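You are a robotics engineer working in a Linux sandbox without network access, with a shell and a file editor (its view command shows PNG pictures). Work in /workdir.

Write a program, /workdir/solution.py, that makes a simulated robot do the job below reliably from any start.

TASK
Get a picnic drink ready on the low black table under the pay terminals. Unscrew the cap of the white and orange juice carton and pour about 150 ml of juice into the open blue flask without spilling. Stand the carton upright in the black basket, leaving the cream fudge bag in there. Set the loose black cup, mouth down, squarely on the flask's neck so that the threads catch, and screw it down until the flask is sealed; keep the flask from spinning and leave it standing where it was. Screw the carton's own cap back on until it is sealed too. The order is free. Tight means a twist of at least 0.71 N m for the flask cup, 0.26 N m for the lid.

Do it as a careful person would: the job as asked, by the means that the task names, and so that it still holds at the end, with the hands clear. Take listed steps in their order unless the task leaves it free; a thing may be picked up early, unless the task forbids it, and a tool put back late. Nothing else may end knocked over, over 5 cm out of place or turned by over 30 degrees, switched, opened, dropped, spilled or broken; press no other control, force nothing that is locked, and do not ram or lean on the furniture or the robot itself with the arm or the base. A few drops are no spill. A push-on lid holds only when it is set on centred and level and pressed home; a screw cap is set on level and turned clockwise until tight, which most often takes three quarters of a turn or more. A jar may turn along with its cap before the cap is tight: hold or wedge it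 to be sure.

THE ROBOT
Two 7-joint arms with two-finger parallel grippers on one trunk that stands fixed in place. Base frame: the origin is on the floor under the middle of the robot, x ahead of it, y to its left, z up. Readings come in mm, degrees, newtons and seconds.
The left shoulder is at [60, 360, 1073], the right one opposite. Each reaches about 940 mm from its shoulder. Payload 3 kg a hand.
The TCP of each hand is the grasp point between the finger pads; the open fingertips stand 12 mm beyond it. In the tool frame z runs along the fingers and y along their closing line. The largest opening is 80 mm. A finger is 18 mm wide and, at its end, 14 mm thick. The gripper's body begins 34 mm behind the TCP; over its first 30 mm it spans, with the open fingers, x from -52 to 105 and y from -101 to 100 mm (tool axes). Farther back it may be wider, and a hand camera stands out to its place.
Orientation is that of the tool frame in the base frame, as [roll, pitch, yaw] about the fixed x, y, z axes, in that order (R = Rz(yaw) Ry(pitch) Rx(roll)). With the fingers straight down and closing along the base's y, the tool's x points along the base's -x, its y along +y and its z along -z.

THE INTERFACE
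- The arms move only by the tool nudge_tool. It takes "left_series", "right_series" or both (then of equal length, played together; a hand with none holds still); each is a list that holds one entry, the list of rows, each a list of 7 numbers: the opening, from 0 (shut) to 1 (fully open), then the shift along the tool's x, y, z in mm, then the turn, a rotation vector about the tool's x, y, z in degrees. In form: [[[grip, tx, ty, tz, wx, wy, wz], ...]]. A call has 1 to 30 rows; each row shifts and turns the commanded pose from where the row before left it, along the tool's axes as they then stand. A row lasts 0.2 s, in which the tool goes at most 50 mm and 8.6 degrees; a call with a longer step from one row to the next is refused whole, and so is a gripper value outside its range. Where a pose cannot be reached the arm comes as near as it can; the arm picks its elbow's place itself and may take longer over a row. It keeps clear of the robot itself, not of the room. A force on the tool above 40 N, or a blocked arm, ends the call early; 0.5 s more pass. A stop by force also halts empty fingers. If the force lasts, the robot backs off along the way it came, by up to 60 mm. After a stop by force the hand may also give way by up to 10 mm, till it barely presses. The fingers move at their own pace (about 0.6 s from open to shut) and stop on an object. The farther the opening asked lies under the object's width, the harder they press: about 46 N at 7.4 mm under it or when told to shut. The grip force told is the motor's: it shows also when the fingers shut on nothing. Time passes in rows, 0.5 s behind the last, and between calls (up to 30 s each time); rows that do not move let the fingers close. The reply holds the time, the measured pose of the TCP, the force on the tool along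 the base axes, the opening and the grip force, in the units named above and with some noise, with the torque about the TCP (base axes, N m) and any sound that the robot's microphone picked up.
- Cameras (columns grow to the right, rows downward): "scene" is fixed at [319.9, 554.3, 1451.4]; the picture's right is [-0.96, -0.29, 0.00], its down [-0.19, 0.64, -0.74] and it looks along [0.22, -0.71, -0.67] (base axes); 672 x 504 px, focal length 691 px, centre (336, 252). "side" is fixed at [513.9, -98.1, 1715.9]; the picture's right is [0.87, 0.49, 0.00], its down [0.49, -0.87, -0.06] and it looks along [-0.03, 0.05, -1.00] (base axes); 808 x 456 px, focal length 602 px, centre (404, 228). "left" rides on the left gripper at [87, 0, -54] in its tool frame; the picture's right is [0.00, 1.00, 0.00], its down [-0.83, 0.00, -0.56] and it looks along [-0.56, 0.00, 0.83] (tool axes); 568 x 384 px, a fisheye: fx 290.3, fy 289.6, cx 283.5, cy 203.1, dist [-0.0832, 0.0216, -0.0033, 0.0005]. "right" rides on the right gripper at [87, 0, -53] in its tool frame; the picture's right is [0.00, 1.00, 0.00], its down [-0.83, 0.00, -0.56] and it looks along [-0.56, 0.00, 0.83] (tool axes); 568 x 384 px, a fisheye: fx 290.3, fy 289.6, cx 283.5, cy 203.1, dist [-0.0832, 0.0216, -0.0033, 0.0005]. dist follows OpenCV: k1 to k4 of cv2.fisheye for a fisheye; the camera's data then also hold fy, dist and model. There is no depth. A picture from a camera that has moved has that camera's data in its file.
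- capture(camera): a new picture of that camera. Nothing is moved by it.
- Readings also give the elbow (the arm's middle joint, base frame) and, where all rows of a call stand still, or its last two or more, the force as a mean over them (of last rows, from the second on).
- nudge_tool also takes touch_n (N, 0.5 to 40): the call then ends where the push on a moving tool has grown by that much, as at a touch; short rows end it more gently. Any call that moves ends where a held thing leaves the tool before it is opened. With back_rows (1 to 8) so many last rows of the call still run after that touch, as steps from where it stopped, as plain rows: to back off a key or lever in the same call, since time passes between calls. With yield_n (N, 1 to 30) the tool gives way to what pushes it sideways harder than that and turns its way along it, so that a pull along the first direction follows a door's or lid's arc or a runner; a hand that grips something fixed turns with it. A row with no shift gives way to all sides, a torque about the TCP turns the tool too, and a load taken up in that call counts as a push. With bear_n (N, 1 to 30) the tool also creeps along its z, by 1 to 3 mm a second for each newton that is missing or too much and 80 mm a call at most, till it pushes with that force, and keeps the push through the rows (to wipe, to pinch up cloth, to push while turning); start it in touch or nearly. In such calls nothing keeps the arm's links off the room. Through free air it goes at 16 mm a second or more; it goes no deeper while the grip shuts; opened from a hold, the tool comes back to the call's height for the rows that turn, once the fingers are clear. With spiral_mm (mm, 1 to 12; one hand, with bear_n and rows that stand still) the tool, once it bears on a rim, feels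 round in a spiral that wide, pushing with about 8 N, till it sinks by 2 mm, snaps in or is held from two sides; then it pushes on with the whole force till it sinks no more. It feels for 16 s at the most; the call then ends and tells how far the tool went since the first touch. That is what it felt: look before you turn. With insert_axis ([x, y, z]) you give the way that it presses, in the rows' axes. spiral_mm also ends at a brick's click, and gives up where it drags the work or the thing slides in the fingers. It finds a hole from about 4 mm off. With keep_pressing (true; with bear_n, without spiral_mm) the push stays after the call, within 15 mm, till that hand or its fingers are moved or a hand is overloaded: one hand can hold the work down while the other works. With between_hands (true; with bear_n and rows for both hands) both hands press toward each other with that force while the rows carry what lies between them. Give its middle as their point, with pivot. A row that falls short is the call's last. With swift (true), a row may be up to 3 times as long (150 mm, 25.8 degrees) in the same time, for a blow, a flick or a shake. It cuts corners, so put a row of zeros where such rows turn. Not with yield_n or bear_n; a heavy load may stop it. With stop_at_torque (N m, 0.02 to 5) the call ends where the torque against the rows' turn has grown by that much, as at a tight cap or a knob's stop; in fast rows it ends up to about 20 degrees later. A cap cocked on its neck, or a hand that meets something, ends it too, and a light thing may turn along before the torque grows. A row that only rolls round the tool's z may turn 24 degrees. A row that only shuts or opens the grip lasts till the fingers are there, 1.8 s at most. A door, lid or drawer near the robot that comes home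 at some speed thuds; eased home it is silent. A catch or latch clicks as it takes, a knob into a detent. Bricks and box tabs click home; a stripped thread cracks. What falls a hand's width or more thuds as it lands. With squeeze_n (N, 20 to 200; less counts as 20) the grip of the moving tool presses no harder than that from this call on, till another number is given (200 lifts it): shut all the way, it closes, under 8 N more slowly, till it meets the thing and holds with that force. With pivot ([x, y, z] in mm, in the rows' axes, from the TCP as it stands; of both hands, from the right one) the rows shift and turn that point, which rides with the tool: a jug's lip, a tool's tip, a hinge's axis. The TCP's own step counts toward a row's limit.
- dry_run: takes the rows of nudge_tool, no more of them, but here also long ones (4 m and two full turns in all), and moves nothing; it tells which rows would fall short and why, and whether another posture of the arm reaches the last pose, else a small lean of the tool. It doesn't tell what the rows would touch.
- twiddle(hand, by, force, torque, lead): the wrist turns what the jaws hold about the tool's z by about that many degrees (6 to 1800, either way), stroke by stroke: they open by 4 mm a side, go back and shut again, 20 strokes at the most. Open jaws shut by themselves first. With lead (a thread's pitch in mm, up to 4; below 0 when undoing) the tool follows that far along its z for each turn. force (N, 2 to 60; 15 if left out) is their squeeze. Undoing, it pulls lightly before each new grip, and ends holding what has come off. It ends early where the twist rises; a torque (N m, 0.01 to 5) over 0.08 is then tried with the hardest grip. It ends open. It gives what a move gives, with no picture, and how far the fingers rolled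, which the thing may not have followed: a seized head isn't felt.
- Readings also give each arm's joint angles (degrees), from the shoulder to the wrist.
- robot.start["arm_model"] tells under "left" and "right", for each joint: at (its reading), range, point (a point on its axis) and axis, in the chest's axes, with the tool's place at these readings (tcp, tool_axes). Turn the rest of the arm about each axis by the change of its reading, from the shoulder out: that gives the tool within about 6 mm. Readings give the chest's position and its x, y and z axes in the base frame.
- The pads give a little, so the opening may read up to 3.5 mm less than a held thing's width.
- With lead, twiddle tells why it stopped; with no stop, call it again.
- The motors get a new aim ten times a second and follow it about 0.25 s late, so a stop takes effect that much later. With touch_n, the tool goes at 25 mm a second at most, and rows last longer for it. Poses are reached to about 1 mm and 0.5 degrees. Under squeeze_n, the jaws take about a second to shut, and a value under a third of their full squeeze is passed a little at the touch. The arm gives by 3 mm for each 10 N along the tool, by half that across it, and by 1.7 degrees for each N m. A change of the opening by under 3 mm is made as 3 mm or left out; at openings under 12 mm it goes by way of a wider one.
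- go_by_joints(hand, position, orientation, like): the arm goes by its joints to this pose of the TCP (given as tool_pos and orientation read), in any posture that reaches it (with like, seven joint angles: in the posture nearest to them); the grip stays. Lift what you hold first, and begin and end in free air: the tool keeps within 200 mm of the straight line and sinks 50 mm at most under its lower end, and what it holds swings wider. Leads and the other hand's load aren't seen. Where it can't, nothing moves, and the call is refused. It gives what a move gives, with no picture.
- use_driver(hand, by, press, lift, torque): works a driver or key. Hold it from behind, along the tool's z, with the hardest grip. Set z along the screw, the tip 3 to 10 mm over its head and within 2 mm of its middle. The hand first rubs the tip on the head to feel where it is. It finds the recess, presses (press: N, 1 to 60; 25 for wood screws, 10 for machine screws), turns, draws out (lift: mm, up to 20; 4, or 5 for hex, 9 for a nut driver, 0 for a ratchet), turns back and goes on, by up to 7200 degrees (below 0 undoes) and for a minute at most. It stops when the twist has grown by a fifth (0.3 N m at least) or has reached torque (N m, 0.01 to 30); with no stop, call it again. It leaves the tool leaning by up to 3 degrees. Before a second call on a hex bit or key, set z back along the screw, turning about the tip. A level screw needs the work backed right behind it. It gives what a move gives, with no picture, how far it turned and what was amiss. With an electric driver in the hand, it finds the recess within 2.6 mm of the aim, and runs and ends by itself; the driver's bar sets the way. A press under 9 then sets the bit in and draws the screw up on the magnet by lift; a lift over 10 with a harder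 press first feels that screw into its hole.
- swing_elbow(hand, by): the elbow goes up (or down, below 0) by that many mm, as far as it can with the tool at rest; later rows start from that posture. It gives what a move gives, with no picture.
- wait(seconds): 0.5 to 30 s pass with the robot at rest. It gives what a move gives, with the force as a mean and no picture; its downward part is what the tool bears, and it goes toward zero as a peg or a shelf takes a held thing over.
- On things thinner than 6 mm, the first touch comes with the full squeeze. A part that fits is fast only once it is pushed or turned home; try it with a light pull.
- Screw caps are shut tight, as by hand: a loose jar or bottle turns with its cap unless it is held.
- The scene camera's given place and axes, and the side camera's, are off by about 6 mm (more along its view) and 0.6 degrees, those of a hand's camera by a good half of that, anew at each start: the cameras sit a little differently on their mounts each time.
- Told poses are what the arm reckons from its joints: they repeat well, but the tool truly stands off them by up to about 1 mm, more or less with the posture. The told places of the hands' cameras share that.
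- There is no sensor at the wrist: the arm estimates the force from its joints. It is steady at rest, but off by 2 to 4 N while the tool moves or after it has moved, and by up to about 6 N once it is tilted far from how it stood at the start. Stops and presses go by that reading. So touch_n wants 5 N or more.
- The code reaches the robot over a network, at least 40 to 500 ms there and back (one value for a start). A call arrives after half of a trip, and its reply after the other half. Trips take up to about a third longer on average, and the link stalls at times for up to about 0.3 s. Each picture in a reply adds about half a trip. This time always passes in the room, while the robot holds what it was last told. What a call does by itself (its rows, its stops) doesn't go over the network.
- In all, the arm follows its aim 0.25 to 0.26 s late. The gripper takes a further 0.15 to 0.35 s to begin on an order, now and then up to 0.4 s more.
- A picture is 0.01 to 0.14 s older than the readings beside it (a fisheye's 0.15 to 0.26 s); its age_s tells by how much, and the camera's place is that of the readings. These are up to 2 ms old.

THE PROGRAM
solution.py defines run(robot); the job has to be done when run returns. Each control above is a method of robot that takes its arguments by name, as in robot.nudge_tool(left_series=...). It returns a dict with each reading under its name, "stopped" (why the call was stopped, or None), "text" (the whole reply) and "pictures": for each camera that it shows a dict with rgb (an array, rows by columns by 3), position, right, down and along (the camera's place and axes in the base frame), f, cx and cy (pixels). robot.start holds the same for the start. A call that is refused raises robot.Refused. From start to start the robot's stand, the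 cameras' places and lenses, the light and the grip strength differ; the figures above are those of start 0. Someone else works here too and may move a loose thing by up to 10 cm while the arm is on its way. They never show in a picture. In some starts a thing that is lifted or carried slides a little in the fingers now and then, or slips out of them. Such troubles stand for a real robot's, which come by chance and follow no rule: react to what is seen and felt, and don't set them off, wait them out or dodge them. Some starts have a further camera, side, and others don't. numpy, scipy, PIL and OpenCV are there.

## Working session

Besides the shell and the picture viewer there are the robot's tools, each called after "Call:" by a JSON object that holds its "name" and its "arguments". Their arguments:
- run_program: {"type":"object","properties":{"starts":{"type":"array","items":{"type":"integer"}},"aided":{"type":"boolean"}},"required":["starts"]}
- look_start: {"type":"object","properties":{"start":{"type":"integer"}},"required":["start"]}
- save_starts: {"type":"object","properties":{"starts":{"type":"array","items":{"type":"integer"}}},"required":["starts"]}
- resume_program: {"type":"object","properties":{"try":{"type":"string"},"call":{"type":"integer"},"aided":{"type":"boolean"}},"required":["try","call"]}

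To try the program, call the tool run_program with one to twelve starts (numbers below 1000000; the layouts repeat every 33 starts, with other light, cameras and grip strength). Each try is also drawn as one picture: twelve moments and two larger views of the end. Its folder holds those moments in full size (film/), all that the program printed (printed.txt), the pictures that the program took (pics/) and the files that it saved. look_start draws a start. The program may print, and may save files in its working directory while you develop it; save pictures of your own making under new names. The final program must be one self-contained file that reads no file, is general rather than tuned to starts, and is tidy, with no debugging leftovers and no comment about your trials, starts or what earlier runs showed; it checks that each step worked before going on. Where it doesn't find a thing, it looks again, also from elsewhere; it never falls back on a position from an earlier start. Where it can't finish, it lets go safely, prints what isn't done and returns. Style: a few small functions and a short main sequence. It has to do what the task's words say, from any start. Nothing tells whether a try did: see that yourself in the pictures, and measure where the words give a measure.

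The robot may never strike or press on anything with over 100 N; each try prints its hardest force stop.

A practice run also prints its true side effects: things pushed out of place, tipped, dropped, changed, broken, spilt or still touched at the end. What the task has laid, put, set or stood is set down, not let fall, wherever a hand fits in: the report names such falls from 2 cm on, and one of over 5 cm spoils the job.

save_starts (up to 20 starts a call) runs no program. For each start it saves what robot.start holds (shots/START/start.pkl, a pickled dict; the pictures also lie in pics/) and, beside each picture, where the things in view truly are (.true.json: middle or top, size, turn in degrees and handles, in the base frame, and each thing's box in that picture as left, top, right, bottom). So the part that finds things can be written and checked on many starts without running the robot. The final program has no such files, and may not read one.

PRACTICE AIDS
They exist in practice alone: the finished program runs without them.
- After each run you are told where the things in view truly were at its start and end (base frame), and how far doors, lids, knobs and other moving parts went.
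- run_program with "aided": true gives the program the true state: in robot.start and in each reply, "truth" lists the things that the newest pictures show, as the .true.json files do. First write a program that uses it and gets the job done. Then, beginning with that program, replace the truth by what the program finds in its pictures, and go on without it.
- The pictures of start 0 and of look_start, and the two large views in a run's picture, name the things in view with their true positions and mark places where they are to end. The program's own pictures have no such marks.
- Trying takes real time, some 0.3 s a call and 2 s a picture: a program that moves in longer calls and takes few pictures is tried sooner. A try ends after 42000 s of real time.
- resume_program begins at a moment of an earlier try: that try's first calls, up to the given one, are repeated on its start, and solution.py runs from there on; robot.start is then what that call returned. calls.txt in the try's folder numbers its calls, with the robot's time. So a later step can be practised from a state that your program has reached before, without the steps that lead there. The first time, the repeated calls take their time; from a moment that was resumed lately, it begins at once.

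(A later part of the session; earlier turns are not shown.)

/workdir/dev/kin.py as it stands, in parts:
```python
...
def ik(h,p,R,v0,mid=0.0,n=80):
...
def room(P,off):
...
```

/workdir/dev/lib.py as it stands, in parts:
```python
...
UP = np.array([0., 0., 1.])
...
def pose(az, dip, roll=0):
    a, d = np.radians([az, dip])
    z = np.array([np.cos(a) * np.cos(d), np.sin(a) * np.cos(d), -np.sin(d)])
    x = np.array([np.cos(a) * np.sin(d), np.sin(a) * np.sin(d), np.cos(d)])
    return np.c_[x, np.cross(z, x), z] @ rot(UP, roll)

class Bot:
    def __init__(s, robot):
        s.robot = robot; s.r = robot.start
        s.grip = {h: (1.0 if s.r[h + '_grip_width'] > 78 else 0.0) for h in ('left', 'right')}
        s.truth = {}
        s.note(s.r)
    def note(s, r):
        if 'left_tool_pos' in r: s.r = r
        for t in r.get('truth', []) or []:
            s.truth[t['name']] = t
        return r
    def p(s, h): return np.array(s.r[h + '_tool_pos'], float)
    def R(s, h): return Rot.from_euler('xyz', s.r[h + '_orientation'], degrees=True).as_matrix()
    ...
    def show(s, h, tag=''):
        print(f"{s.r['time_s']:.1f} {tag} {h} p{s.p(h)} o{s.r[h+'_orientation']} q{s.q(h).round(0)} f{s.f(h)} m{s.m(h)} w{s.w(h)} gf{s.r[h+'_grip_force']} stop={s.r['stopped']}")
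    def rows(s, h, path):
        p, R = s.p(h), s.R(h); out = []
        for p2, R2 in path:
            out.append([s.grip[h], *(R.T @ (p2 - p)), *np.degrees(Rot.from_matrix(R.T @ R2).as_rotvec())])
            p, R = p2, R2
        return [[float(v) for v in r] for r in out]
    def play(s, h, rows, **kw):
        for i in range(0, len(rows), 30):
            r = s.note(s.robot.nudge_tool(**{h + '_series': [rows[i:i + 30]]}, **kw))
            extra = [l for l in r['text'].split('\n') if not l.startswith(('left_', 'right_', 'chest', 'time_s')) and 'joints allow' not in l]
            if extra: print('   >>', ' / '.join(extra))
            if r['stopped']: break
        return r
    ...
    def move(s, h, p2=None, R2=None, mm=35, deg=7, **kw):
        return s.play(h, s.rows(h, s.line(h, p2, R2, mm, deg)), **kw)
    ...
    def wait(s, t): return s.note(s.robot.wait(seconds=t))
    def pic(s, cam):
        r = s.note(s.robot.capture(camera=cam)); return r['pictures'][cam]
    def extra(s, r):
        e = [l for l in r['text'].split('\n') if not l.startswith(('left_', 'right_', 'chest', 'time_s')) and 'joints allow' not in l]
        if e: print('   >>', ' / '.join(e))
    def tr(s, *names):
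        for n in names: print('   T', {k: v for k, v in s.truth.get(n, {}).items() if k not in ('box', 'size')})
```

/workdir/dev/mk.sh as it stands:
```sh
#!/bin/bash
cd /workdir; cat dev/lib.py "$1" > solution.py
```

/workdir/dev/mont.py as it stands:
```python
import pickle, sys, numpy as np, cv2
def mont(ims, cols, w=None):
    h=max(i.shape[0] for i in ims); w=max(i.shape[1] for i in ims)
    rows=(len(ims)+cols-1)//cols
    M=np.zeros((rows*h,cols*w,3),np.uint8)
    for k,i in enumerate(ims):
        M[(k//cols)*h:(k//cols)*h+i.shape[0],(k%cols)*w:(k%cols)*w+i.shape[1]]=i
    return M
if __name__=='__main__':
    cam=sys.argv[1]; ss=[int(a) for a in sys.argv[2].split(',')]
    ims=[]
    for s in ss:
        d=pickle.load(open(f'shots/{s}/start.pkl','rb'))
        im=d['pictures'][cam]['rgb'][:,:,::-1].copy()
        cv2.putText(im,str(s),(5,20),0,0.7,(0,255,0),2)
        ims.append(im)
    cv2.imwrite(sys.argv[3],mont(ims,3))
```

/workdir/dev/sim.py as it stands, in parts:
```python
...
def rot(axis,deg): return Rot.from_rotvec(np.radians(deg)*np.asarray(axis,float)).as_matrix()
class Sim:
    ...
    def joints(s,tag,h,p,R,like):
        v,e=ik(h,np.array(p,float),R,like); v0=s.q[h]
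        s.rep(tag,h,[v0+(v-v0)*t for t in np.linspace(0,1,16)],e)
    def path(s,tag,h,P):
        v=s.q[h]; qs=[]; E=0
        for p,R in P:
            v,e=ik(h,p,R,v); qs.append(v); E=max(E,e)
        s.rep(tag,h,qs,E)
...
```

Call:
{"name": "run_program", "arguments": {"starts": [0], "aided": true}}

```text
start 0: the program ran to its end; ended at 44 s after 33 calls; force stops 0; side effects: open juice is still touched; open juice/cap is still touched; picture: runs/005_start0/film.png
truly, at the start (base frame, mm): juice carton middle [570.0, 80.0, 672.0], turned 180.0 degrees; vacuum flask middle [619.0, -195.0, 682.0], turned 180.0 degrees; black plastic basket top [693.0, 6.0, 558.0], turned -101.0 degrees; left terminal finish key middle [616.0, -261.0, 1010.0], slid to -0.0 (shut 0.0, open 3.0); left terminal remove key middle [625.0, -233.0, 1010.0], slid to -0.0 (shut 0.0, open 3.0); left terminal cancel key middle [634.0, -206.0, 1010.0], slid to -0.0 (shut 0.0, open 3.0); lid middle [570.0, 80.0, 787.0], turned 180.0 degrees; right terminal cancel key middle [531.0, -519.0, 1010.0], slid to -0.0 (shut 0.0, open 3.0); right terminal remove key middle [521.0, -547.0, 1010.0], slid to -0.0 (shut 0.0, open 3.0)
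truly, at the end (base frame, mm): juice carton middle [570.0, 80.0, 672.0], turned -180.0 degrees; vacuum flask middle [619.0, -195.0, 682.0], turned 180.0 degrees; black plastic basket top [693.0, 6.0, 558.0], turned -101.0 degrees; lid middle [570.0, 80.0, 788.0], turned -60.0 degrees; black plastic basket middle [693.0, 6.0, 598.0], turned -105.0 degrees; laminated offer sheet middle [612.0, -45.0, 555.0], turned -101.0 degrees; fudge bag middle [681.0, -71.0, 604.0], turned -99.0 degrees; flask cup middle [517.0, -150.0, 589.0], turned 180.0 degrees; crumpled carrier bag middle [587.0, 75.0, 346.0], its own corners [[485.0, 152.0, 269.0], [452.0, 36.0, 272.0], [743.0, -9.0, 352.0], [748.0, 95.0, 364.0]], 61% lying open; left terminal cancel key middle [634.0, -206.0, 1010.0], slid to -0.0 (shut 0.0, open 3.0); left terminal remove key middle [625.0, -233.0, 1010.0], slid to -0.0 (shut 0.0, open 3.0); left terminal finish key middle [616.0, -261.0, 1010.0], slid to -0.0 (shut 0.0, open 3.0)
truly, parts that move: left terminal finish key slides from 0 (shut) to 3 (open) mm: -0 at the start, -0 to -0 on the way, -0 at the end; left terminal remove key slides from 0 (shut) to 3 (open) mm: -0 at the start, -0 to -0 on the way, -0 at the end; left terminal cancel key slides from 0 (shut) to 3 (open) mm: -0 at the start, -0 to -0 on the way, -0 at the end; right terminal cancel key slides from 0 (shut) to 3 (open) mm: -0 at the start, -0 to -0 on the way, -0 at the end; right terminal remove key slides from 0 (shut) to 3 (open) mm: -0 at the start, -0 to -0 on the way, -0 at the end; right terminal finish key slides from 0 (shut) to 3 (open) mm: -0 at the start, -0 to -0 on the way, -0 at the end
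n right p[569.6  80.6 792.7] o[-179.9, 0.2, -94.8] q[ 26.  45.  17.  96. -18.  41. -34.] f[ 0.   1.3 -0.6] m[-0.11 -0.13 -0.22] w26.3 gf46.1 stop=None
36.4  left p[569.9  83.5 685.6] o[42.6, -89.8, 47.6] q[  4.  67.   5. 100.  95.  85.  13.] f[0.8 4.1 2.9] m[-0.22 -0.06  0.18] w65.8 gf22.3 stop=None
   T {'name': 'lid', 'centre': [570.0, 80.0, 787.0], 'yaw': -135.0, 'tilt': 0, 'foot_top_z': [782.0, 793.0]}
37.7 turn right p[569.3  80.6 792.9] o[-179.9, 0.2, -79.9] q[ 23.  46.  20.  96. -21.  41. -47.] f[-0.4  0.4  0.7] m[ 0.12 -0.23 -0.13] w26.3 gf46.7 stop=None
37.7  left p[569.9  83.4 685.6] o[42.9, -89.8, 47.3] q[  4.  67.   5. 100.  95.  85.  13.] f[0.8 4.2 2.9] m[-0.08  0.    0.16] w65.8 gf21.3 stop=None
   T {'name': 'lid', 'centre': [570.0, 80.0, 787.0], 'yaw': -120.0, 'tilt': 0, 'foot_top_z': [782.0, 793.0]}
39.2 turn right p[569.4  80.4 793. ] o[179.9, 0.2, -65.3] q[ 21.  47.  22.  96. -24.  42. -60.] f[-4.2  0.   3.1] m[ 0.05 -0.39 -0.03] w26.3 gf45.7 stop=None
39.2  left p[570.1  83.4 685.7] o[54.7, -89.7, 35.5] q[  4.  67.   5. 100.  95.  85.  14.] f[1.4 4.1 1.1] m[-0.48 -0.16  0.25] w65.8 gf22.0 stop=None
   T {'name': 'lid', 'centre': [570.0, 80.0, 787.0], 'yaw': -106.0, 'tilt': 0, 'foot_top_z': [782.0, 793.0]}
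40.5 turn right p[569.5  80.6 793.2] o[179.8, 0.2, -50.0] q[ 19.  48.  25.  96. -27.  43. -74.] f[-3.9 -0.6  2. ] m[-0.18 -0.15 -0.03] w26.3 gf46.1 stop=None
40.5  left p[570.3  83.5 685.7] o[51.6, -89.6, 38.7] q[  4.  67.   5. 100.  95.  85.  14.] f[1.6 2.6 2.5] m[-0.22 -0.05  0.13] w65.8 gf21.4 stop=None
   T {'name': 'lid', 'centre': [570.0, 80.0, 788.0], 'yaw': -90.0, 'tilt': 0, 'foot_top_z': [782.0, 793.0]}
41.9 turn right p[569.2  80.2 793.3] o[179.7, 0.0, -35.0] q[ 17.  48.  28.  95. -30.  44. -87.] f[-3.9 -1.   2.4] m[ 0.06  0.16 -0.16] w26.3 gf45.7 stop=None
41.9  left p[570.2  83.4 685.7] o[55.7, -89.7, 34.5] q[  4.  67.   5. 100.  95.  85.  14.] f[1.1 4.  1.2] m[-0.27 -0.13  0.11] w65.8 gf21.4 stop=None
   T {'name': 'lid', 'centre': [570.0, 80.0, 788.0], 'yaw': -76.0, 'tilt': 0, 'foot_top_z': [782.0, 793.0]}
43.3 turn right p[569.1  80.  793.5] o[179.6, 0.2, -19.8] q[  15.   49.   30.   95.  -32.   45. -101.] f[-3.1 -2.   3.5] m[-0.01 -0.16 -0.16] w26.3 gf46.0 stop=None
43.3  left p[570.3  83.4 685.7] o[56.2, -89.7, 34.0] q[  4.  67.   5. 100.  95.  85.  14.] f[0.7 4.7 0.6] m[-0.44 -0.19  0.08] w65.8 gf21.2 stop=None
   T {'name': 'lid', 'centre': [570.0, 80.0, 788.0], 'yaw': -60.0, 'tilt': 0, 'foot_top_z': [782.0, 793.0]}
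```

```bash
cd /workdir; cut -c1-220 runs/005_start0/printed.txt | head -24; cat > dev/pm.py <<'E'
import sys,glob; sys.path.insert(0,'/workdir/dev')
from mont import mont; import cv2, numpy as np
run=glob.glob(f'/workdir/runs/{int(sys.argv[1]):03d}_*')[0]
fs=[f for f in sorted(glob.glob(run+'/pics/*.png'),key=lambda f:int(f.split('/')[-1].split('_')[0])) if '/000_' not in f]
if len(sys.argv)>2 and sys.argv[2]!='all':
    fs=eval('fs['+sys.argv[2]+']') if ':' in sys.argv[2] else [fs[int(i)] for i in sys.argv[2].split(',')]
sc=float(sys.argv[4]) if len(sys.argv)>4 else 1
ims=[]
for f in fs:
    im=cv2.resize(cv2.imread(f),None,fx=sc,fy=sc,interpolation=cv2.INTER_AREA if sc<1 else cv2.INTER_CUBIC); cv2.putText(im,f.split('/')[-1][:-4],(3,14),0,0.5,(0,255,0),1); ims.append(im)
cv2.imwrite('/workdir/dev/m1.png',mont(ims,int(sys.argv[3]) if len(sys.argv)>3 else 3)); print(len(fs))
E
python3 dev/pm.py 5
```

```text
6.2  left p[500.4 200.2 900.1] o[55.5, -89.9, 34.7] q[ -2.  26.  -5. 135.  85.  94.  19.] f[ 2.7  4.1 -1.1] m[-0.13  0.03 -0.26] w80.0 gf0.1 stop=None
10.0  left p[571.3 165.7 685.1] o[15.2, -89.8, 74.9] q[ -2.  66.   0. 100.  88.  90.  13.] f[ 1.8  4.2 -0.9] m[-0.15 -0.14 -0.21] w80.0 gf0.1 stop=None
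   T {'name': 'juice carton', 'centre': [570.0, 80.0, 672.0], 'yaw': 180.0, 'tilt': 0, 'foot_top_z': [556.0, 789.0]}
12.9  left p[569.3  83.2 685.7] o[58.6, -89.9, 31.5] q[  4.  66.   5. 100.  95.  85.  13.] f[2.9 4.  0.3] m[ 0.13 -0.04 -0.11] w80.0 gf0.1 stop=None
16.5 closed left p[569.8  83.4 685.8] o[51.7, -89.8, 38.4] q[  4.  66.   5. 100.  95.  85.  13.] f[1.7 5.7 2.8] m[ 0.14 -0.04 -0.1 ] w65.8 gf22.0 stop=None
20.2  right p[ 470.4 -119.7  949.6] o[179.9, -0.1, -140.0] q[ 23.  -2.   7. 140.   0.  41. -10.] f[-0.3  0.1 -0.6] m[ 0.04 -0.19 -0.13] w40.0 gf0.0 stop=None
   T {'name': 'juice carton', 'centre': [570.0, 80.0, 672.0], 'yaw': 180.0, 'tilt': 0, 'foot_top_z': [556.0, 789.0]}
   T {'name': 'lid', 'centre': [570.0, 80.0, 787.0], 'yaw': 180.0, 'tilt': 0, 'foot_top_z': [781.0, 792.0]}
25.4  right p[570.2  79.6 817.5] o[-179.9, 0.1, -140.0] q[33. 41.  8. 98. -9. 42.  6.] f[-1.2  0.6 -0.5] m[ 0.   -0.41 -0.13] w40.0 gf0.0 stop=None
28.3  right p[569.7  80.7 792. ] o[-179.9, 0.1, -140.0] q[34. 44.  8. 97. -9. 40.  6.] f[-1.2  0.4  0.2] m[ 0.03 -0.28 -0.01] w40.0 gf0.0 stop=None
31.9 closed right p[570.   80.5 792.3] o[-179.9, 0.2, -140.0] q[34. 44.  8. 97. -9. 40.  6.] f[-0.2 -0.4  0. ] m[ 0.01 -0.33 -0.01] w26.3 gf45.7 stop=None
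31.9  left p[569.8  83.6 685.7] o[31.8, -89.8, 58.3] q[  4.  67.   5. 100.  94.  85.  13.] f[1.3 4.2 2.6] m[-0.12 -0.14 -0.08] w65.8 gf21.9 stop=None
33.6 turn right p[569.8  80.8 792.4] o[-179.9, 0.2, -125.4] q[ 31.  44.  11.  97. -12.  40.  -7.] f[ 0.3 -0.2  0.3] m[-0.05 -0.09 -0.39] w26.3 gf46.1 stop=None
33.6  left p[569.7  83.7 685.6] o[41.4, -89.8, 49.5] q[  4.  66.   5. 100.  95.  84.  13.] f[0.3 4.5 3.1] m[-0.35 -0.1   0.45] w65.8 gf21.6 stop=None
   T {'name': 'lid', 'centre': [570.0, 80.0, 787.0], 'yaw': -165.0, 'tilt': 0, 'foot_top_z': [781.0, 792.0]}
35.0 turn right p[569.8  80.6 792.5] o[-179.9, 0.2, -109.9] q[ 28.  45.  14.  97. -15.  40. -20.] f[0.4 0.7 0.3] m[ 0.08 -0.35 -0.09] w26.3 gf46.3 stop=None
35.0  left p[569.9  83.5 685.6] o[41.7, -89.8, 48.6] q[  4.  66.   5. 100.  95.  85.  13.] f[1.1 4.2 2.7] m[-0.33 -0.06  0.13] w65.8 gf21.2 stop=None
   T {'name': 'lid', 'centre': [570.0, 80.0, 787.0], 'yaw': -150.0, 'tilt': 0, 'foot_top_z': [781.0, 792.0]}
36.4 turn right p[569.6  80.6 792.7] o[-179.9, 0.2, -94.8] q[ 26.  45.  17.  96. -18.  41. -34.] f[ 0.   1.3 -0.6] m[-0.11 -0.13 -0.22] w26.3 gf46.1 stop=None
36.4  left p[569.9  83.5 685.6] o[42.6, -89.8, 47.6] q[  4.  67.   5. 100.  95.  85.  13.] f[0.8 4.1 2.9] m[-0.22 -0.06  0.18] w65.8 gf22.3 stop=None
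   T {'name': 'lid', 'centre': [570.0, 80.0, 787.0], 'yaw': -135.0, 'tilt': 0, 'foot_top_z': [782.0, 793.0]}
37.7 turn right p[569.3  80.6 792.9] o[-179.9, 0.2, -79.9] q[ 23.  46.  20.  96. -21.  41. -47.] f[-0.4  0.4  0.7] m[ 0.12 -0.23 -0.13] w26.3 gf46.7 stop=None
37.7  left p[569.9  83.4 685.6] o[42.9, -89.8, 47.3] q[  4.  67.   5. 100.  95.  85.  13.] f[0.8 4.2 2.9] m[-0.08  0.    0.16] w65.8 gf21.3 stop=None
   T {'name': 'lid', 'centre': [570.0, 80.0, 787.0], 'yaw': -120.0, 'tilt': 0, 'foot_top_z': [782.0, 793.0]}
9
```

View /workdir/dev/m1.png

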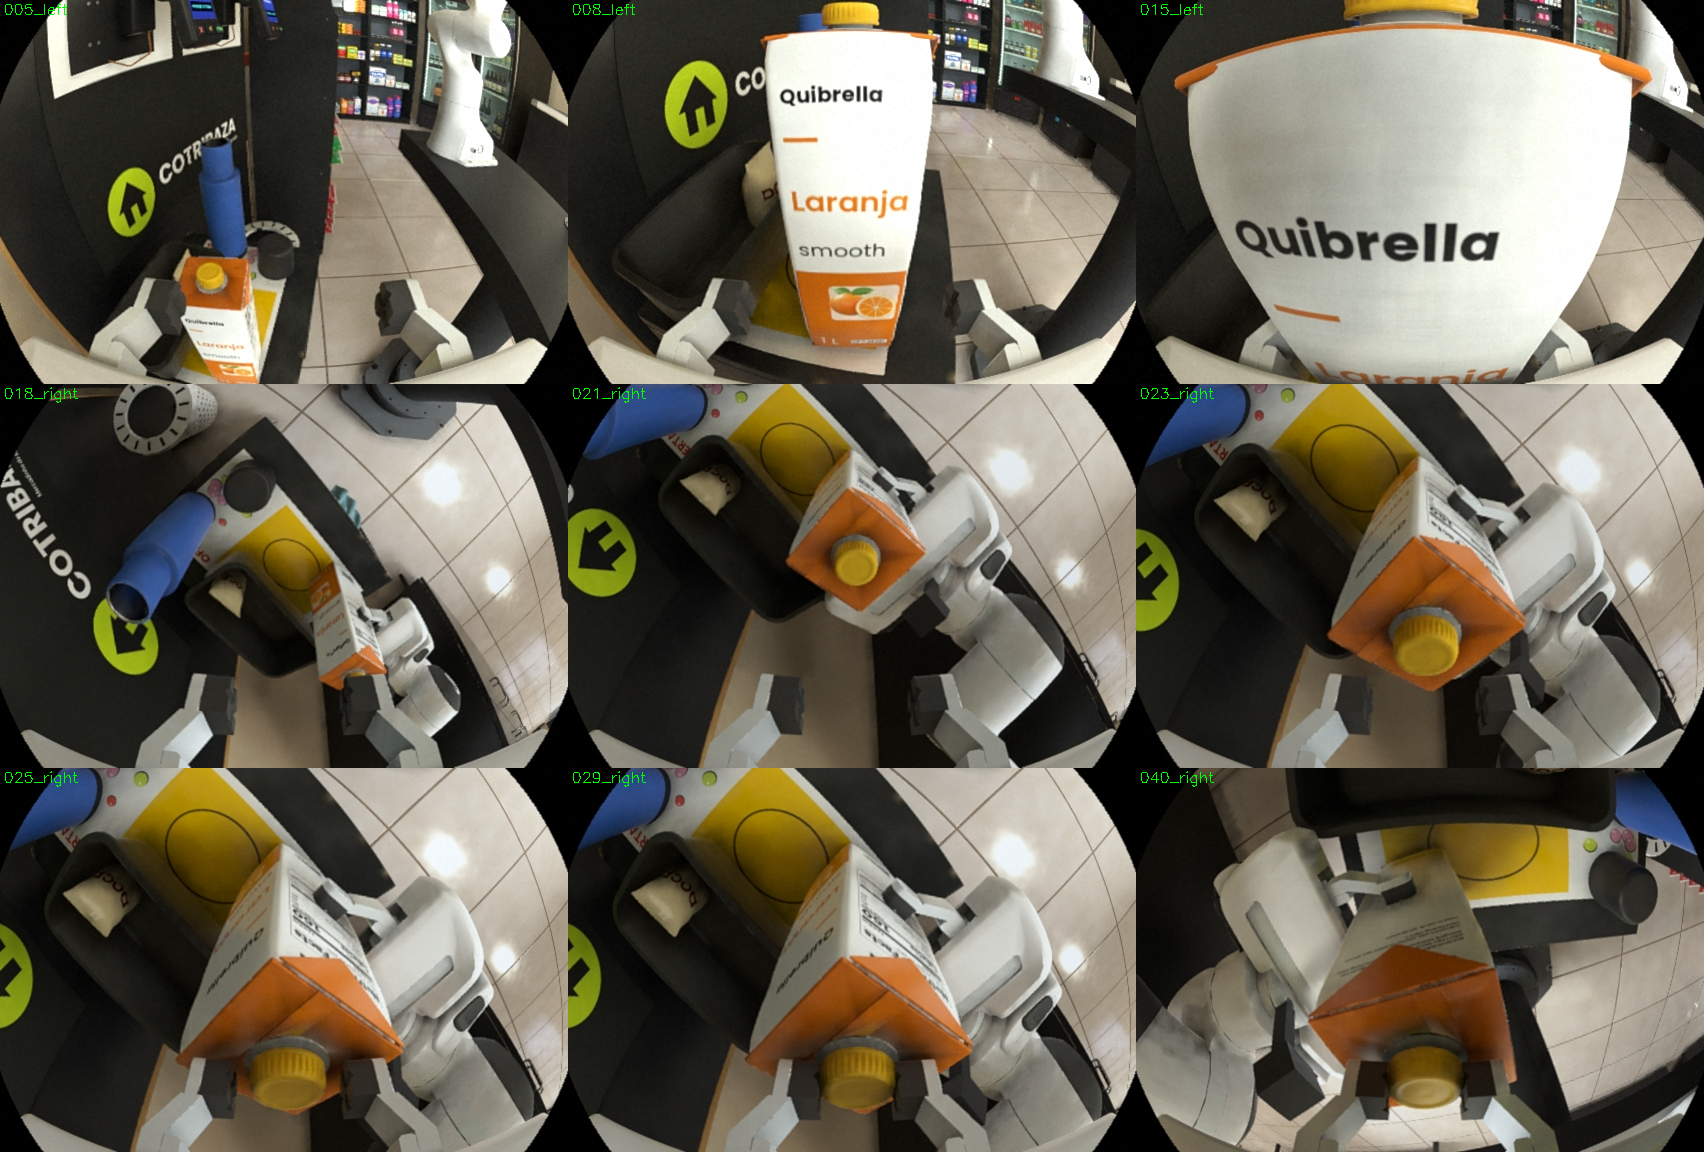

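```bash
cd /workdir; python3 - <<'E'
s=open('dev/lib.py').read()
s=s.replace("s.robot = robot; s.r = robot.start\n","s.robot = robot; s.r = robot.start if 'left_tool_pos' in robot.start else robot.wait(seconds=0.5)\n")
s=s.replace("(1.0 if s.r[h + '_grip_width'] > 78 else 0.0)","(0.0 if s.r[h + '_grip_force'] > 5 else s.r[h + '_grip_width'] / 80)")
open('dev/lib.py','w').write(s)
E
cat > dev/e4.py <<'E'

def run(robot):
    b = Bot(robot)
    for i in range(4):
        r = b.note(robot.twiddle(hand='right', by=-120, force=30, lead=-3)); b.extra(r); b.show('right'); b.pic('right'); b.tr('lid')
        if b.r['right_grip_force'] > 5: break
    b.move('right', b.p('right') + 30 * UP, mm=5); b.show('right'); b.pic('right'); b.pic('left'); b.tr('lid', 'juice carton')
    b.move('right', b.p('right') + 50 * UP); b.pic('right')
E
dev/mk.sh dev/e4.py; tail -3 runs/005_start0/calls.txt
```

```text
31 41.9 s nudge_tool
32 43.3 s nudge_tool
33 43.6 s capture
```

Call:
{"name": "resume_program", "arguments": {"try": "runs/005_start0", "call": 32, "aided": true}}

```text
start 0: the program ran to its end; ended at 85 s after 9 calls; force stops 0; side effects: open juice is still touched; open juice/cap is still touched; picture: runs/006_start0/film.png
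truly, at the start (base frame, mm): juice carton middle [570.0, 80.0, 672.0], turned 180.0 degrees; vacuum flask middle [619.0, -195.0, 682.0], turned 180.0 degrees; black plastic basket top [693.0, 6.0, 558.0], turned -101.0 degrees; left terminal finish key middle [616.0, -261.0, 1010.0], slid to -0.0 (shut 0.0, open 3.0); left terminal remove key middle [625.0, -233.0, 1010.0], slid to -0.0 (shut 0.0, open 3.0); left terminal cancel key middle [634.0, -206.0, 1010.0], slid to -0.0 (shut 0.0, open 3.0); lid middle [570.0, 80.0, 787.0], turned 180.0 degrees; right terminal cancel key middle [531.0, -519.0, 1010.0], slid to -0.0 (shut 0.0, open 3.0); right terminal remove key middle [521.0, -547.0, 1010.0], slid to -0.0 (shut 0.0, open 3.0)
truly, at the end (base frame, mm): juice carton middle [570.0, 80.0, 672.0], turned -180.0 degrees; vacuum flask middle [619.0, -195.0, 682.0], turned 180.0 degrees; black plastic basket top [693.0, 6.0, 558.0], turned -101.0 degrees; lid middle [569.0, 80.0, 874.0], turned 178.0 degrees; black plastic basket middle [693.0, 6.0, 598.0], turned -105.0 degrees; laminated offer sheet middle [612.0, -45.0, 555.0], turned -101.0 degrees; fudge bag middle [681.0, -71.0, 604.0], turned -99.0 degrees; flask cup middle [517.0, -150.0, 589.0], turned 180.0 degrees; left terminal cancel key middle [634.0, -206.0, 1010.0], slid to -0.0 (shut 0.0, open 3.0); crumpled carrier bag middle [587.0, 75.0, 346.0], its own corners [[485.0, 152.0, 269.0], [452.0, 36.0, 272.0], [743.0, -9.0, 352.0], [748.0, 95.0, 364.0]], 61% lying open; left terminal remove key middle [625.0, -233.0, 1010.0], slid to -0.0 (shut 0.0, open 3.0); left terminal finish key middle [616.0, -261.0, 1010.0], slid to -0.0 (shut 0.0, open 3.0)
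truly, parts that move: left terminal finish key slides from 0 (shut) to 3 (open) mm: -0 at the start, -0 to -0 on the way, -0 at the end; left terminal remove key slides from 0 (shut) to 3 (open) mm: -0 at the start, -0 to -0 on the way, -0 at the end; left terminal cancel key slides from 0 (shut) to 3 (open) mm: -0 at the start, -0 to -0 on the way, -0 at the end; right terminal cancel key slides from 0 (shut) to 3 (open) mm: -0 at the start, -0 to -0 on the way, -0 at the end; right terminal remove key slides from 0 (shut) to 3 (open) mm: -0 at the start, -0 to -0 on the way, -0 at the end
   >> fingers rolled: -120.0 / strokes: 3
62.0  right p[568.9  79.6 795. ] o[179.5, -0.1, -20.1] q[  15.   49.   29.   95.  -32.   45. -100.] f[-1.6  1.  -0.5] m[-0.01 -0.23 -0.02] w41.2 gf0.1 stop=None
   T {'name': 'lid', 'centre': [570.0, 80.0, 789.0], 'yaw': 58.0, 'tilt': 0, 'foot_top_z': [784.0, 795.0]}
   >> fingers rolled: -120.0 / strokes: 3 / stopped: it has come off its thread and is still held
79.7  right p[569.4  79.8 801.3] o[179.3, -0.1, -20.2] q[  15.   48.   29.   95.  -31.   46. -101.] f[-0.2  0.  -2.1] m[-0.17 -0.08 -0.15] w26.4 gf26.8 stop=it has come off its thread and is still held
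   T {'name': 'lid', 'centre': [570.0, 80.0, 795.0], 'yaw': 178.0, 'tilt': 0, 'foot_top_z': [789.0, 800.0]}
82.0  right p[569.1  79.8 831.1] o[179.3, -0.1, -20.2] q[  14.   45.   31.   96.  -30.   48. -102.] f[-0.9  1.  -0.9] m[ 0.13 -0.22 -0.12] w26.3 gf45.2 stop=None
   T {'name': 'lid', 'centre': [569.0, 80.0, 824.0], 'yaw': 178.0, 'tilt': 0, 'foot_top_z': [819.0, 830.0]}
   T {'name': 'juice carton', 'centre': [570.0, 80.0, 672.0], 'yaw': -180.0, 'tilt': 0, 'foot_top_z': [556.0, 789.0]}
```

```bash
cd /workdir; python3 dev/pm.py 6; cat runs/006_start0/calls.txt | tail -12; cat runs/006_start0/pics/*left.json | tail -1; ls runs/006_start0/pics
```

```text
5
30 40.5 s nudge_tool
31 41.9 s nudge_tool
32 43.3 s nudge_tool
33 62.0 s twiddle
34 62.3 s capture
35 79.7 s twiddle
36 80.0 s capture
37 82.0 s nudge_tool
38 82.3 s capture
39 82.8 s capture
40 84.1 s nudge_tool
41 84.3 s capture
{"position": [571.9, 137.1, 772.1], "right": [-1.0, -0.0036, 0.0035], "down": [-0.0049, 0.5595, -0.8288], "along": [0.001, -0.8288, -0.5595], "f": 290.3, "cx": 283.5, "cy": 203.1, "fy": 289.6, "dist": [-0.0832, 0.0216, -0.0033, 0.0005], "model": "fisheye", "age_s": 0.206}043_right.json
043_right.png
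046_right.json
046_right.png
048_right.json
048_right.png
049_left.json
049_left.png
051_right.json
051_right.png
```

View /workdir/dev/m1.png

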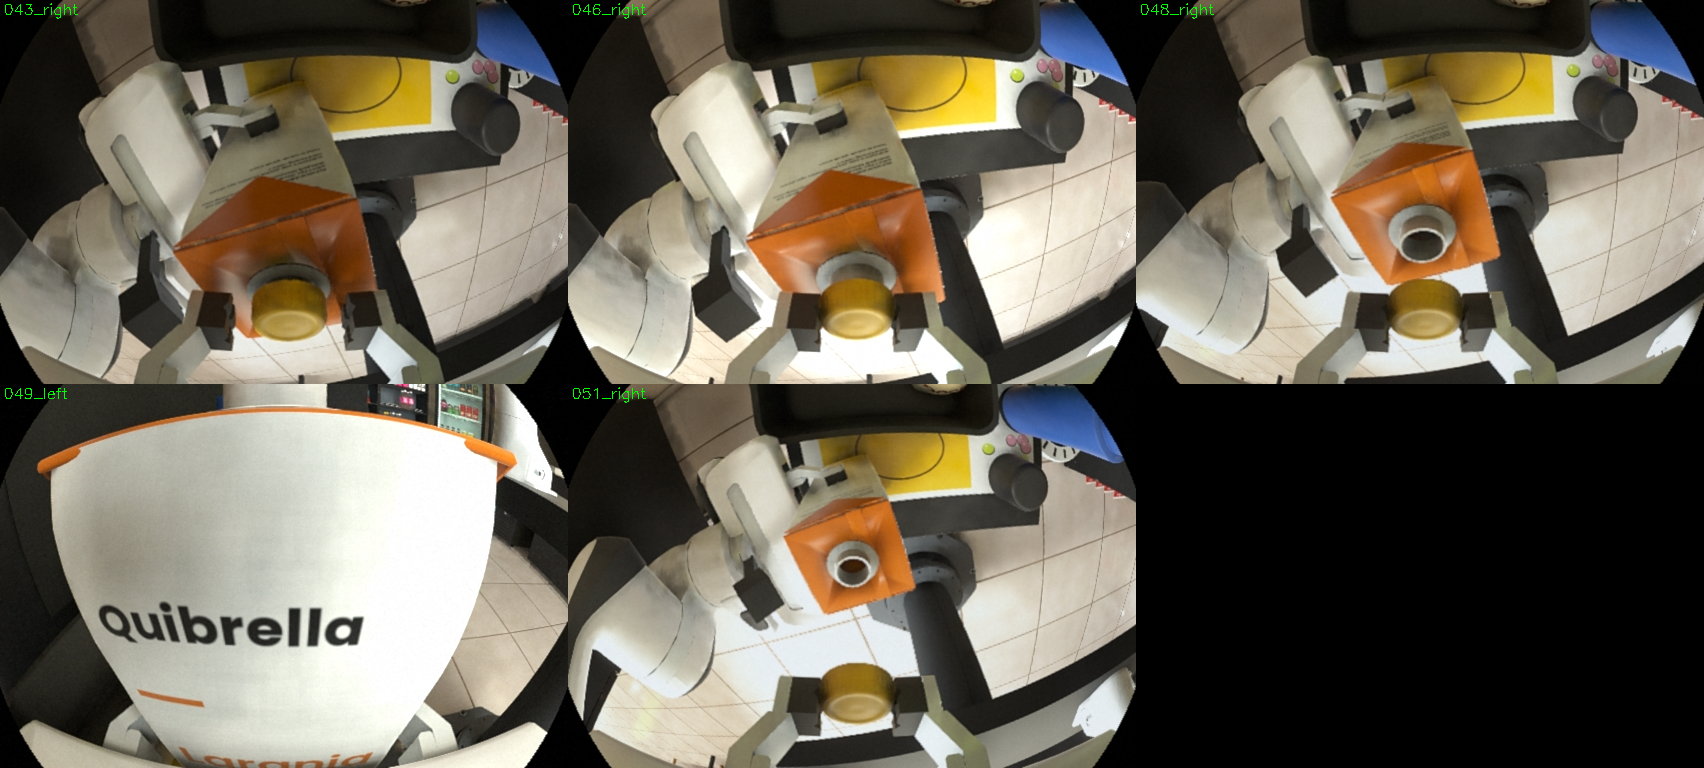

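```bash
cd /workdir; cat > dev/s2.py <<'E'
from sim import *
for off in (0,100):
    print('--- off',off); s=Sim(off,[4,67,5,100,95,85,14],[14,40,31,96,-30,50,-102]); o=np.array([0,off,0]); C=np.array([570,80,0.])+o; F=np.array([619,-195,0.])+o
    s.move('back','right',[430,-230,950])
    for like in ([40,30,-35,150,150,100,25],[60,35,-45,150,160,100,30],[80,50,-50,145,-160,90,45]):
      for az in (30,45,60):
        q=s.q['right'].copy(); R=pose(az,0); print('az',az)
        s.joints('entry','right',F+[0,0,820]-100*R[:,2],R,like); s.move('in','right',F+[0,0,785]-7*R[:,2]); s.q['right']=q
E
cd dev; python3 s2.py | paste - - - | cut -c1-200
```

```text
--- off 0	back          r [ -10.  -19.   33.  158.   13.   37. -150.] m16 (53, 'termL') arms89	az 30
entry         r [ 34.  36. -24. 153. 164. 100.  12.] m0 (75, 'termL') arms226	in            r [ 21.  43. -10. 135. 164.  89.   7.] m0 (98, 'termL') arms218	az 45
entry         r [ 37.  43. -37. 146. 145. 107.  18.] m16 (68, 'termR') arms250	in            r [ 37.  50. -29. 132. 154.  98.  20.] m10 (69, 'termR') arms239	az 60
entry         r [ 33.  51. -43. 135. 128. 114.  21.] m16 (2, 'termR') arms271	in            r [ 36.  55. -34. 126. 139. 105.  23.] m25 (17, 'termR') arms250	az 30
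entry         r [ 34.  36. -24. 153. 164. 100.  12.] m0 (75, 'termL') arms226	in            r [ 21.  43. -10. 135. 164.  89.   7.] m0 (98, 'termL') arms218	az 45
entry         r [ 50.  52. -46. 148. 156. 113.  27.] m8 (75, 'termL') arms241	in            r [ 49.  56. -38. 133. 163. 102.  28.] m1 (81, 'termR') arms239	az 60
entry         r [ 45.  61. -51. 137. 141. 123.  29.] m16 (16, 'termR') arms258	in            r [ 47.  62. -43. 127. 149. 112.  31.] m15 (26, 'termR') arms250	az 30
entry         r [  78.   61.  -47.  153. -164.  100.   45.] m0 (33, 'robot') arms232	in            r [  73.   67.  -46.  135. -164.   89.   44.] m0 (98, 'termL') arms212	az 45
entry         r [  78.   82.  -52.  148. -164.  116.   61.] m0 (19, 'robot') arms245	in            r [  78.   85.  -53.  133. -164.  102.   59.] m0 (88, 'termL') arms232	az 60
entry         r [  71.   97.  -57.  139. -164.  132.   70.] m0 (51, 'robot') arms258	in            r [  76.   97.  -57.  128. -164.  118.   67.] m0 (80, 'termL') arms250	--- off 100
back          r [ -10.  -19.   33.  158.   13.   37. -150.] m16 (11, 'termL') arms89	az 30	entry         r [  1.  34.  15. 148. 164.  89.  -9.] m0 (81, 'termR') arms190
in            r [  1.  46.  18. 129. 164.  80. -11.] m0 (51, 'termR') arms131	az 45	entry         r [ 44.  39. -29. 145. 157.  98.  16.] m7 (65, 'termR') arms194
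in            r [ 43.  48. -23. 128. 163.  89.  18.] m1 (65, 'termR') arms152	az 60	entry         r [ 41.  46. -36. 137. 138. 105.  20.] m16 (-1, 'termR') arms216
in            r [ 42.  52. -28. 124. 147.  96.  23.] m17 (11, 'termR') arms164	az 30	entry         r [  1.  34.  15. 148. 164.  89.  -9.] m0 (81, 'termR') arms190
in            r [  1.  46.  18. 129. 164.  80. -11.] m0 (52, 'termR') arms131	az 45	entry         r [ 56.  45. -38. 146. 164. 101.  23.] m0 (75, 'termR') arms186
in            r [ 45.  49. -24. 128. 164.  90.  19.] m0 (73, 'termR') arms152	az 60	entry         r [ 54.  54. -46. 138. 148. 112.  29.] m16 (15, 'termR') arms207
in            r [ 54.  59. -38. 125. 156. 101.  30.] m8 (26, 'termR') arms164	az 30	entry         r [  86.   54.  -45.  148. -160.   87.   37.] m4 (53, 'robot') arms200
in            r [  77.   62.  -43.  128. -161.   79.   35.] m3 (98, 'termL') arms131	az 45	entry         r [  89.   74.  -52.  146. -164.  101.   55.] m0 (30, 'robot') arms218
in            r [  85.   78.  -52.  128. -164.   90.   53.] m0 (88, 'termL') arms152	az 60	entry         r [  84.   91.  -57.  139. -164.  118.   67.] m0 (47, 'robot') arms241
in            r [  85.   93.  -57.  125. -164.  104.   64.] m0 (80, 'termL') arms164		
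```

```bash
cd /workdir; cat > dev/s2.py <<'E'
from sim import *
def carton_clear(s,P):
    out=[]
    for p,R in P:
        pts=np.array([p+R@np.array([x,y,z]) for x in(-135,0,90) for y in(-35,35) for z in (-31,39)])
        D=room(pts,s.off); out.append(min((round(d.min()),k) for k,d in D.items()))
    return min(out)
for off in (0,100):
  for azl in (-45,-52):
    print('--- off',off,azl); s=Sim(off,[4,67,5,100,95,85,14],[37,50,-29,132,154,98,20]); o=np.array([0,off,0]); C=np.array([570,80,0.])+o; F=np.array([619,-195,0.])+o
    R=pose(48,0); s.q['right']=ik('right',F+[0,0,785]-7*R[:,2],R,[35,50,-29,132,150,98,20])[0]
    s.q['left']=ik('left',C+[0,4,690],pose(-90,0),s.q['left'])[0]
    Rl=pose(azl,0); s.move('lift','left',C+[0,4,790]); 
    lip=F+[0,0,850]; P=[]
    for t in range(0,111,6):
        Rt=Rl@rot(UP,t); P.append((lip-100*Rt[:,0]-4*Rt[:,2]-max(0,50-t)*2*Rl[:,1],Rt))
    s.move('topour','left',*P[0]); s.path('pour','left',P); s.path('unpour','left',P[::-1]); print(carton_clear(s,P))
E
cd dev; python3 s2.py
```

```text
--- off 0 -45
lift          l [  3.  50.   5. 113.  95.  84.  17.] m37 (92, 'table') arms229
topour        l [ 18.  69.  21.  84. 158.  56.  -8.] m6 (100, 'wall') arms11
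pour          l [  20.   49.   18.   95.  164.   51. -112.] m0 (53, 'termL') arms11
unpour        l [  2.  78.  41.  82. 146.  49. -21.] m0 (53, 'termL') arms11
(38, 'wall')
--- off 0 -52
lift          l [  3.  50.   5. 113.  95.  84.  17.] m37 (92, 'table') arms229
topour        l [ 19.  70.  19.  78. 148.  54.   0.] m16 (84, 'wall') arms16
pour          l [ 40.  49.  -5.  93. 161.  55. -92.] m3 (45, 'termL') arms16
unpour        l [ 19.  70.  19.  78. 148.  54.   0.] m3 (45, 'termL') arms16
(15, 'wall')
--- off 100 -45
lift          l [ -2.  49.  -2. 114.  87.  92.  17.] m38 (92, 'table') arms229
topour        l [ 10.  62.  17.  98. 152.  64.  -4.] m12 (100, 'wall') arms11
pour          l [ 33.  40.  -5. 110. 162.  63. -96.] m2 (53, 'termL') arms11
unpour        l [ 10.  62.  17.  98. 152.  64.  -4.] m2 (53, 'termL') arms11
(38, 'wall')
--- off 100 -52
lift          l [ -2.  49.  -2. 114.  87.  92.  17.] m38 (92, 'table') arms229
topour        l [ 11.  63.  16.  93. 143.  62.   3.] m21 (84, 'wall') arms16
pour          l [ 32.  42.  -5. 107. 153.  63. -91.] m11 (45, 'termL') arms16
unpour        l [ 11.  63.  16.  93. 143.  62.   3.] m11 (45, 'termL') arms16
(15, 'wall')
```

```bash
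cd /workdir; cat > dev/s2.py <<'E'
from sim import *
s=Sim(0,[4,67,5,100,95,85,14],[14,40,31,96,-30,50,-102]); F=np.array([619,-195,0.])
s.move('back','right',[430,-230,950])
s.joints('entry','right',[500,-330,820],pose(45,0),[37,43,-37,146,145,107,18])
E
cd dev; python3 s2.py; cd ..; cat > dev/e5.py <<'E'

def run(robot):
    b = Bot(robot)
    C = np.array([570, 80, 0.]); F = np.array([619, -195, 0.])
    b.move('right', [430, -230, 950])
    b.joints('right', [500, -330, 820], pose(45, 0), [37, 43, -37, 146, 145, 107, 18]); b.show('right')
    b.wait(1); b.show('left', 'standing')
    b.move('left', C + [0, 4, 700], mm=5); b.wait(1); b.show('left', 'lifted')
    b.move('left', C + [0, 4, 790]); b.wait(1); b.show('left', 'lifted'); b.pic('left')
    Rl = pose(-90, 0); lip = F + [-8, 0, 850]
    def at(t):
        Rt = Rl @ rot(UP, -t)
        return lip - 104 * Rt[:, 0] - 4 * Rt[:, 2] + max(0, 55 - t) * (1.0 * Rl[:, 1] + 0.8 * UP), Rt
    b.move('left', [500, 0, 800]); b.move('left', *at(0)); b.show('left')
    b.play('left', b.rows('left', [at(t) for t in range(3, 31, 3)]))
    b.pic('right')
    for t in range(35, 86, 5):
        b.move('left', *at(t), deg=2); b.wait(1); b.show('left', f'tilt {t}'); b.extra(b.r); b.pic('right'); b.tr('juice carton', 'vacuum flask')
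E
dev/mk.sh dev/e5.py
```

```text
back          r [ -10.  -19.   33.  158.   13.   37. -150.] m16 (53, 'termL') arms89
entry         r [ 32.  47. -43. 151. 136. 118.  15.] m16 (73, 'termR') arms298
```

Call:
{"name": "resume_program", "arguments": {"try": "runs/006_start0", "call": 40, "aided": true}}

```text
start 0: the program ran to its end; ended at 149 s after 45 calls; force stops 0; side effects: open juice tipped; open juice is still touched; open juice/cap is still touched; picture: runs/007_start0/film.png
truly, at the start (base frame, mm): juice carton middle [570.0, 80.0, 672.0], turned 180.0 degrees; vacuum flask middle [619.0, -195.0, 682.0], turned 180.0 degrees; black plastic basket top [693.0, 6.0, 558.0], turned -101.0 degrees; left terminal finish key middle [616.0, -261.0, 1010.0], slid to -0.0 (shut 0.0, open 3.0); left terminal remove key middle [625.0, -233.0, 1010.0], slid to -0.0 (shut 0.0, open 3.0); left terminal cancel key middle [634.0, -206.0, 1010.0], slid to -0.0 (shut 0.0, open 3.0); lid middle [570.0, 80.0, 787.0], turned 180.0 degrees; right terminal cancel key middle [531.0, -519.0, 1010.0], slid to -0.0 (shut 0.0, open 3.0); right terminal remove key middle [521.0, -547.0, 1010.0], slid to -0.0 (shut 0.0, open 3.0)
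truly, at the end (base frame, mm): juice carton middle [479.0, -193.0, 838.0], turned -179.0 degrees; vacuum flask middle [628.0, -214.0, 682.0], turned -164.0 degrees; black plastic basket top [693.0, 6.0, 558.0], turned -101.0 degrees; lid middle [506.0, -324.0, 819.0], turned -45.0 degrees; left terminal remove key middle [625.0, -233.0, 1010.0], slid to -0.0 (shut 0.0, open 3.0); left terminal cancel key middle [634.0, -206.0, 1010.0], slid to -0.0 (shut 0.0, open 3.0); left terminal finish key middle [616.0, -261.0, 1010.0], slid to -0.0 (shut 0.0, open 3.0); flask cup middle [517.0, -150.0, 589.0], turned 180.0 degrees; right terminal cancel key middle [531.0, -519.0, 1010.0], slid to -0.0 (shut 0.0, open 3.0); fudge bag middle [681.0, -71.0, 604.0], turned -99.0 degrees; laminated offer sheet middle [612.0, -45.0, 555.0], turned -101.0 degrees; black plastic basket middle [693.0, 6.0, 598.0], turned -105.0 degrees
truly, parts that move: left terminal finish key slides from 0 (shut) to 3 (open) mm: -0 at the start, -0 to -0 on the way, -0 at the end; left terminal remove key slides from 0 (shut) to 3 (open) mm: -0 at the start, -0 to -0 on the way, -0 at the end; left terminal cancel key slides from 0 (shut) to 3 (open) mm: -0 at the start, -0 to -0 on the way, -0 at the end; right terminal cancel key slides from 0 (shut) to 3 (open) mm: -0 at the start, -0 to -0 on the way, -0 at the end; right terminal remove key slides from 0 (shut) to 3 (open) mm: -0 at the start, -0 to -0 on the way, -0 at the end
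 [630.0, -214.0, 683.0], 'yaw': -164.0, 'tilt': 1, 'foot_top_z': [555.0, 810.0]}
131.0 tilt 60 left p[ 521.1 -190.3  797.8] o[89.9, -30.0, -0.1] q[ 17.  59.  24.  97. 112.  60.  75.] f[ 1.6  3.3 -7.1] m[-0.2 -0.4 -0.3] w65.7 gf22.8 stop=None
   T {'name': 'juice carton', 'centre': [497.0, -192.0, 783.0], 'yaw': 180.0, 'tilt': 60, 'foot_top_z': [695.0, 872.0]}
   T {'name': 'vacuum flask', 'centre': [628.0, -213.0, 682.0], 'yaw': -164.0, 'tilt': 0, 'foot_top_z': [555.0, 809.0]}
134.5 tilt 65 left p[ 516.7 -191.7  806.1] o[90.2, -25.4, -0.2] q[ 17.  58.  26.  99. 112.  59.  79.] f[ 2.9  4.1 -5.6] m[-0.04 -0.21 -0.24] w65.7 gf23.4 stop=None
   T {'name': 'juice carton', 'centre': [491.0, -193.0, 794.0], 'yaw': -180.0, 'tilt': 64, 'foot_top_z': [712.0, 875.0]}
   T {'name': 'vacuum flask', 'centre': [628.0, -214.0, 682.0], 'yaw': -164.0, 'tilt': 0, 'foot_top_z': [556.0, 809.0]}
138.1 tilt 70 left p[ 513.7 -191.   814.5] o[89.9, -19.9, 0.0] q[ 16.  57.  27. 100. 112.  59.  84.] f[ 3.7  3.7 -7.6] m[-0.42 -0.18 -0.53] w65.7 gf22.9 stop=None
   T {'name': 'juice carton', 'centre': [487.0, -193.0, 804.0], 'yaw': 180.0, 'tilt': 70, 'foot_top_z': [732.0, 877.0]}
   T {'name': 'vacuum flask', 'centre': [628.0, -214.0, 682.0], 'yaw': -164.0, 'tilt': 0, 'foot_top_z': [556.0, 809.0]}
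141.7 tilt 75 left p[ 510.6 -190.8  822.5] o[89.8, -14.8, 0.0] q[ 15.  56.  28. 101. 112.  58.  89.] f[ 1.9  3.8 -7.3] m[-0.27 -0.21 -0.22] w65.7 gf23.1 stop=None
   T {'name': 'juice carton', 'centre': [483.0, -193.0, 815.0], 'yaw': 180.0, 'tilt': 75, 'foot_top_z': [751.0, 879.0]}
   T {'name': 'vacuum flask', 'centre': [628.0, -214.0, 682.0], 'yaw': -164.0, 'tilt': 0, 'foot_top_z': [556.0, 809.0]}
145.2 tilt 80 left p[ 508.8 -190.6  832.5] o[90.4, -9.9, -0.1] q[ 14.  54.  28. 102. 112.  57.  94.] f[ 2.3  4.  -5.3] m[-0.14 -0.37 -0.05] w65.7 gf22.8 stop=None
   T {'name': 'juice carton', 'centre': [481.0, -192.0, 827.0], 'yaw': -177.0, 'tilt': 80, 'foot_top_z': [772.0, 882.0]}
   T {'name': 'vacuum flask', 'centre': [628.0, -214.0, 682.0], 'yaw': -164.0, 'tilt': 0, 'foot_top_z': [556.0, 809.0]}
148.8 tilt 85 left p[ 507.2 -191.   840.9] o[90.0, -4.9, 0.0] q[ 14.  53.  30. 103. 112.  57.  99.] f[ 3.2  3.  -5.6] m[-0.03 -0.16 -0.25] w65.7 gf23.5 stop=None
   T {'name': 'juice carton', 'centre': [479.0, -193.0, 838.0], 'yaw': -179.0, 'tilt': 85, 'foot_top_z': [793.0, 883.0]}
   T {'name': 'vacuum flask', 'centre': [628.0, -214.0, 682.0], 'yaw': -164.0, 'tilt': 0, 'foot_top_z': [556.0, 809.0]}
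```

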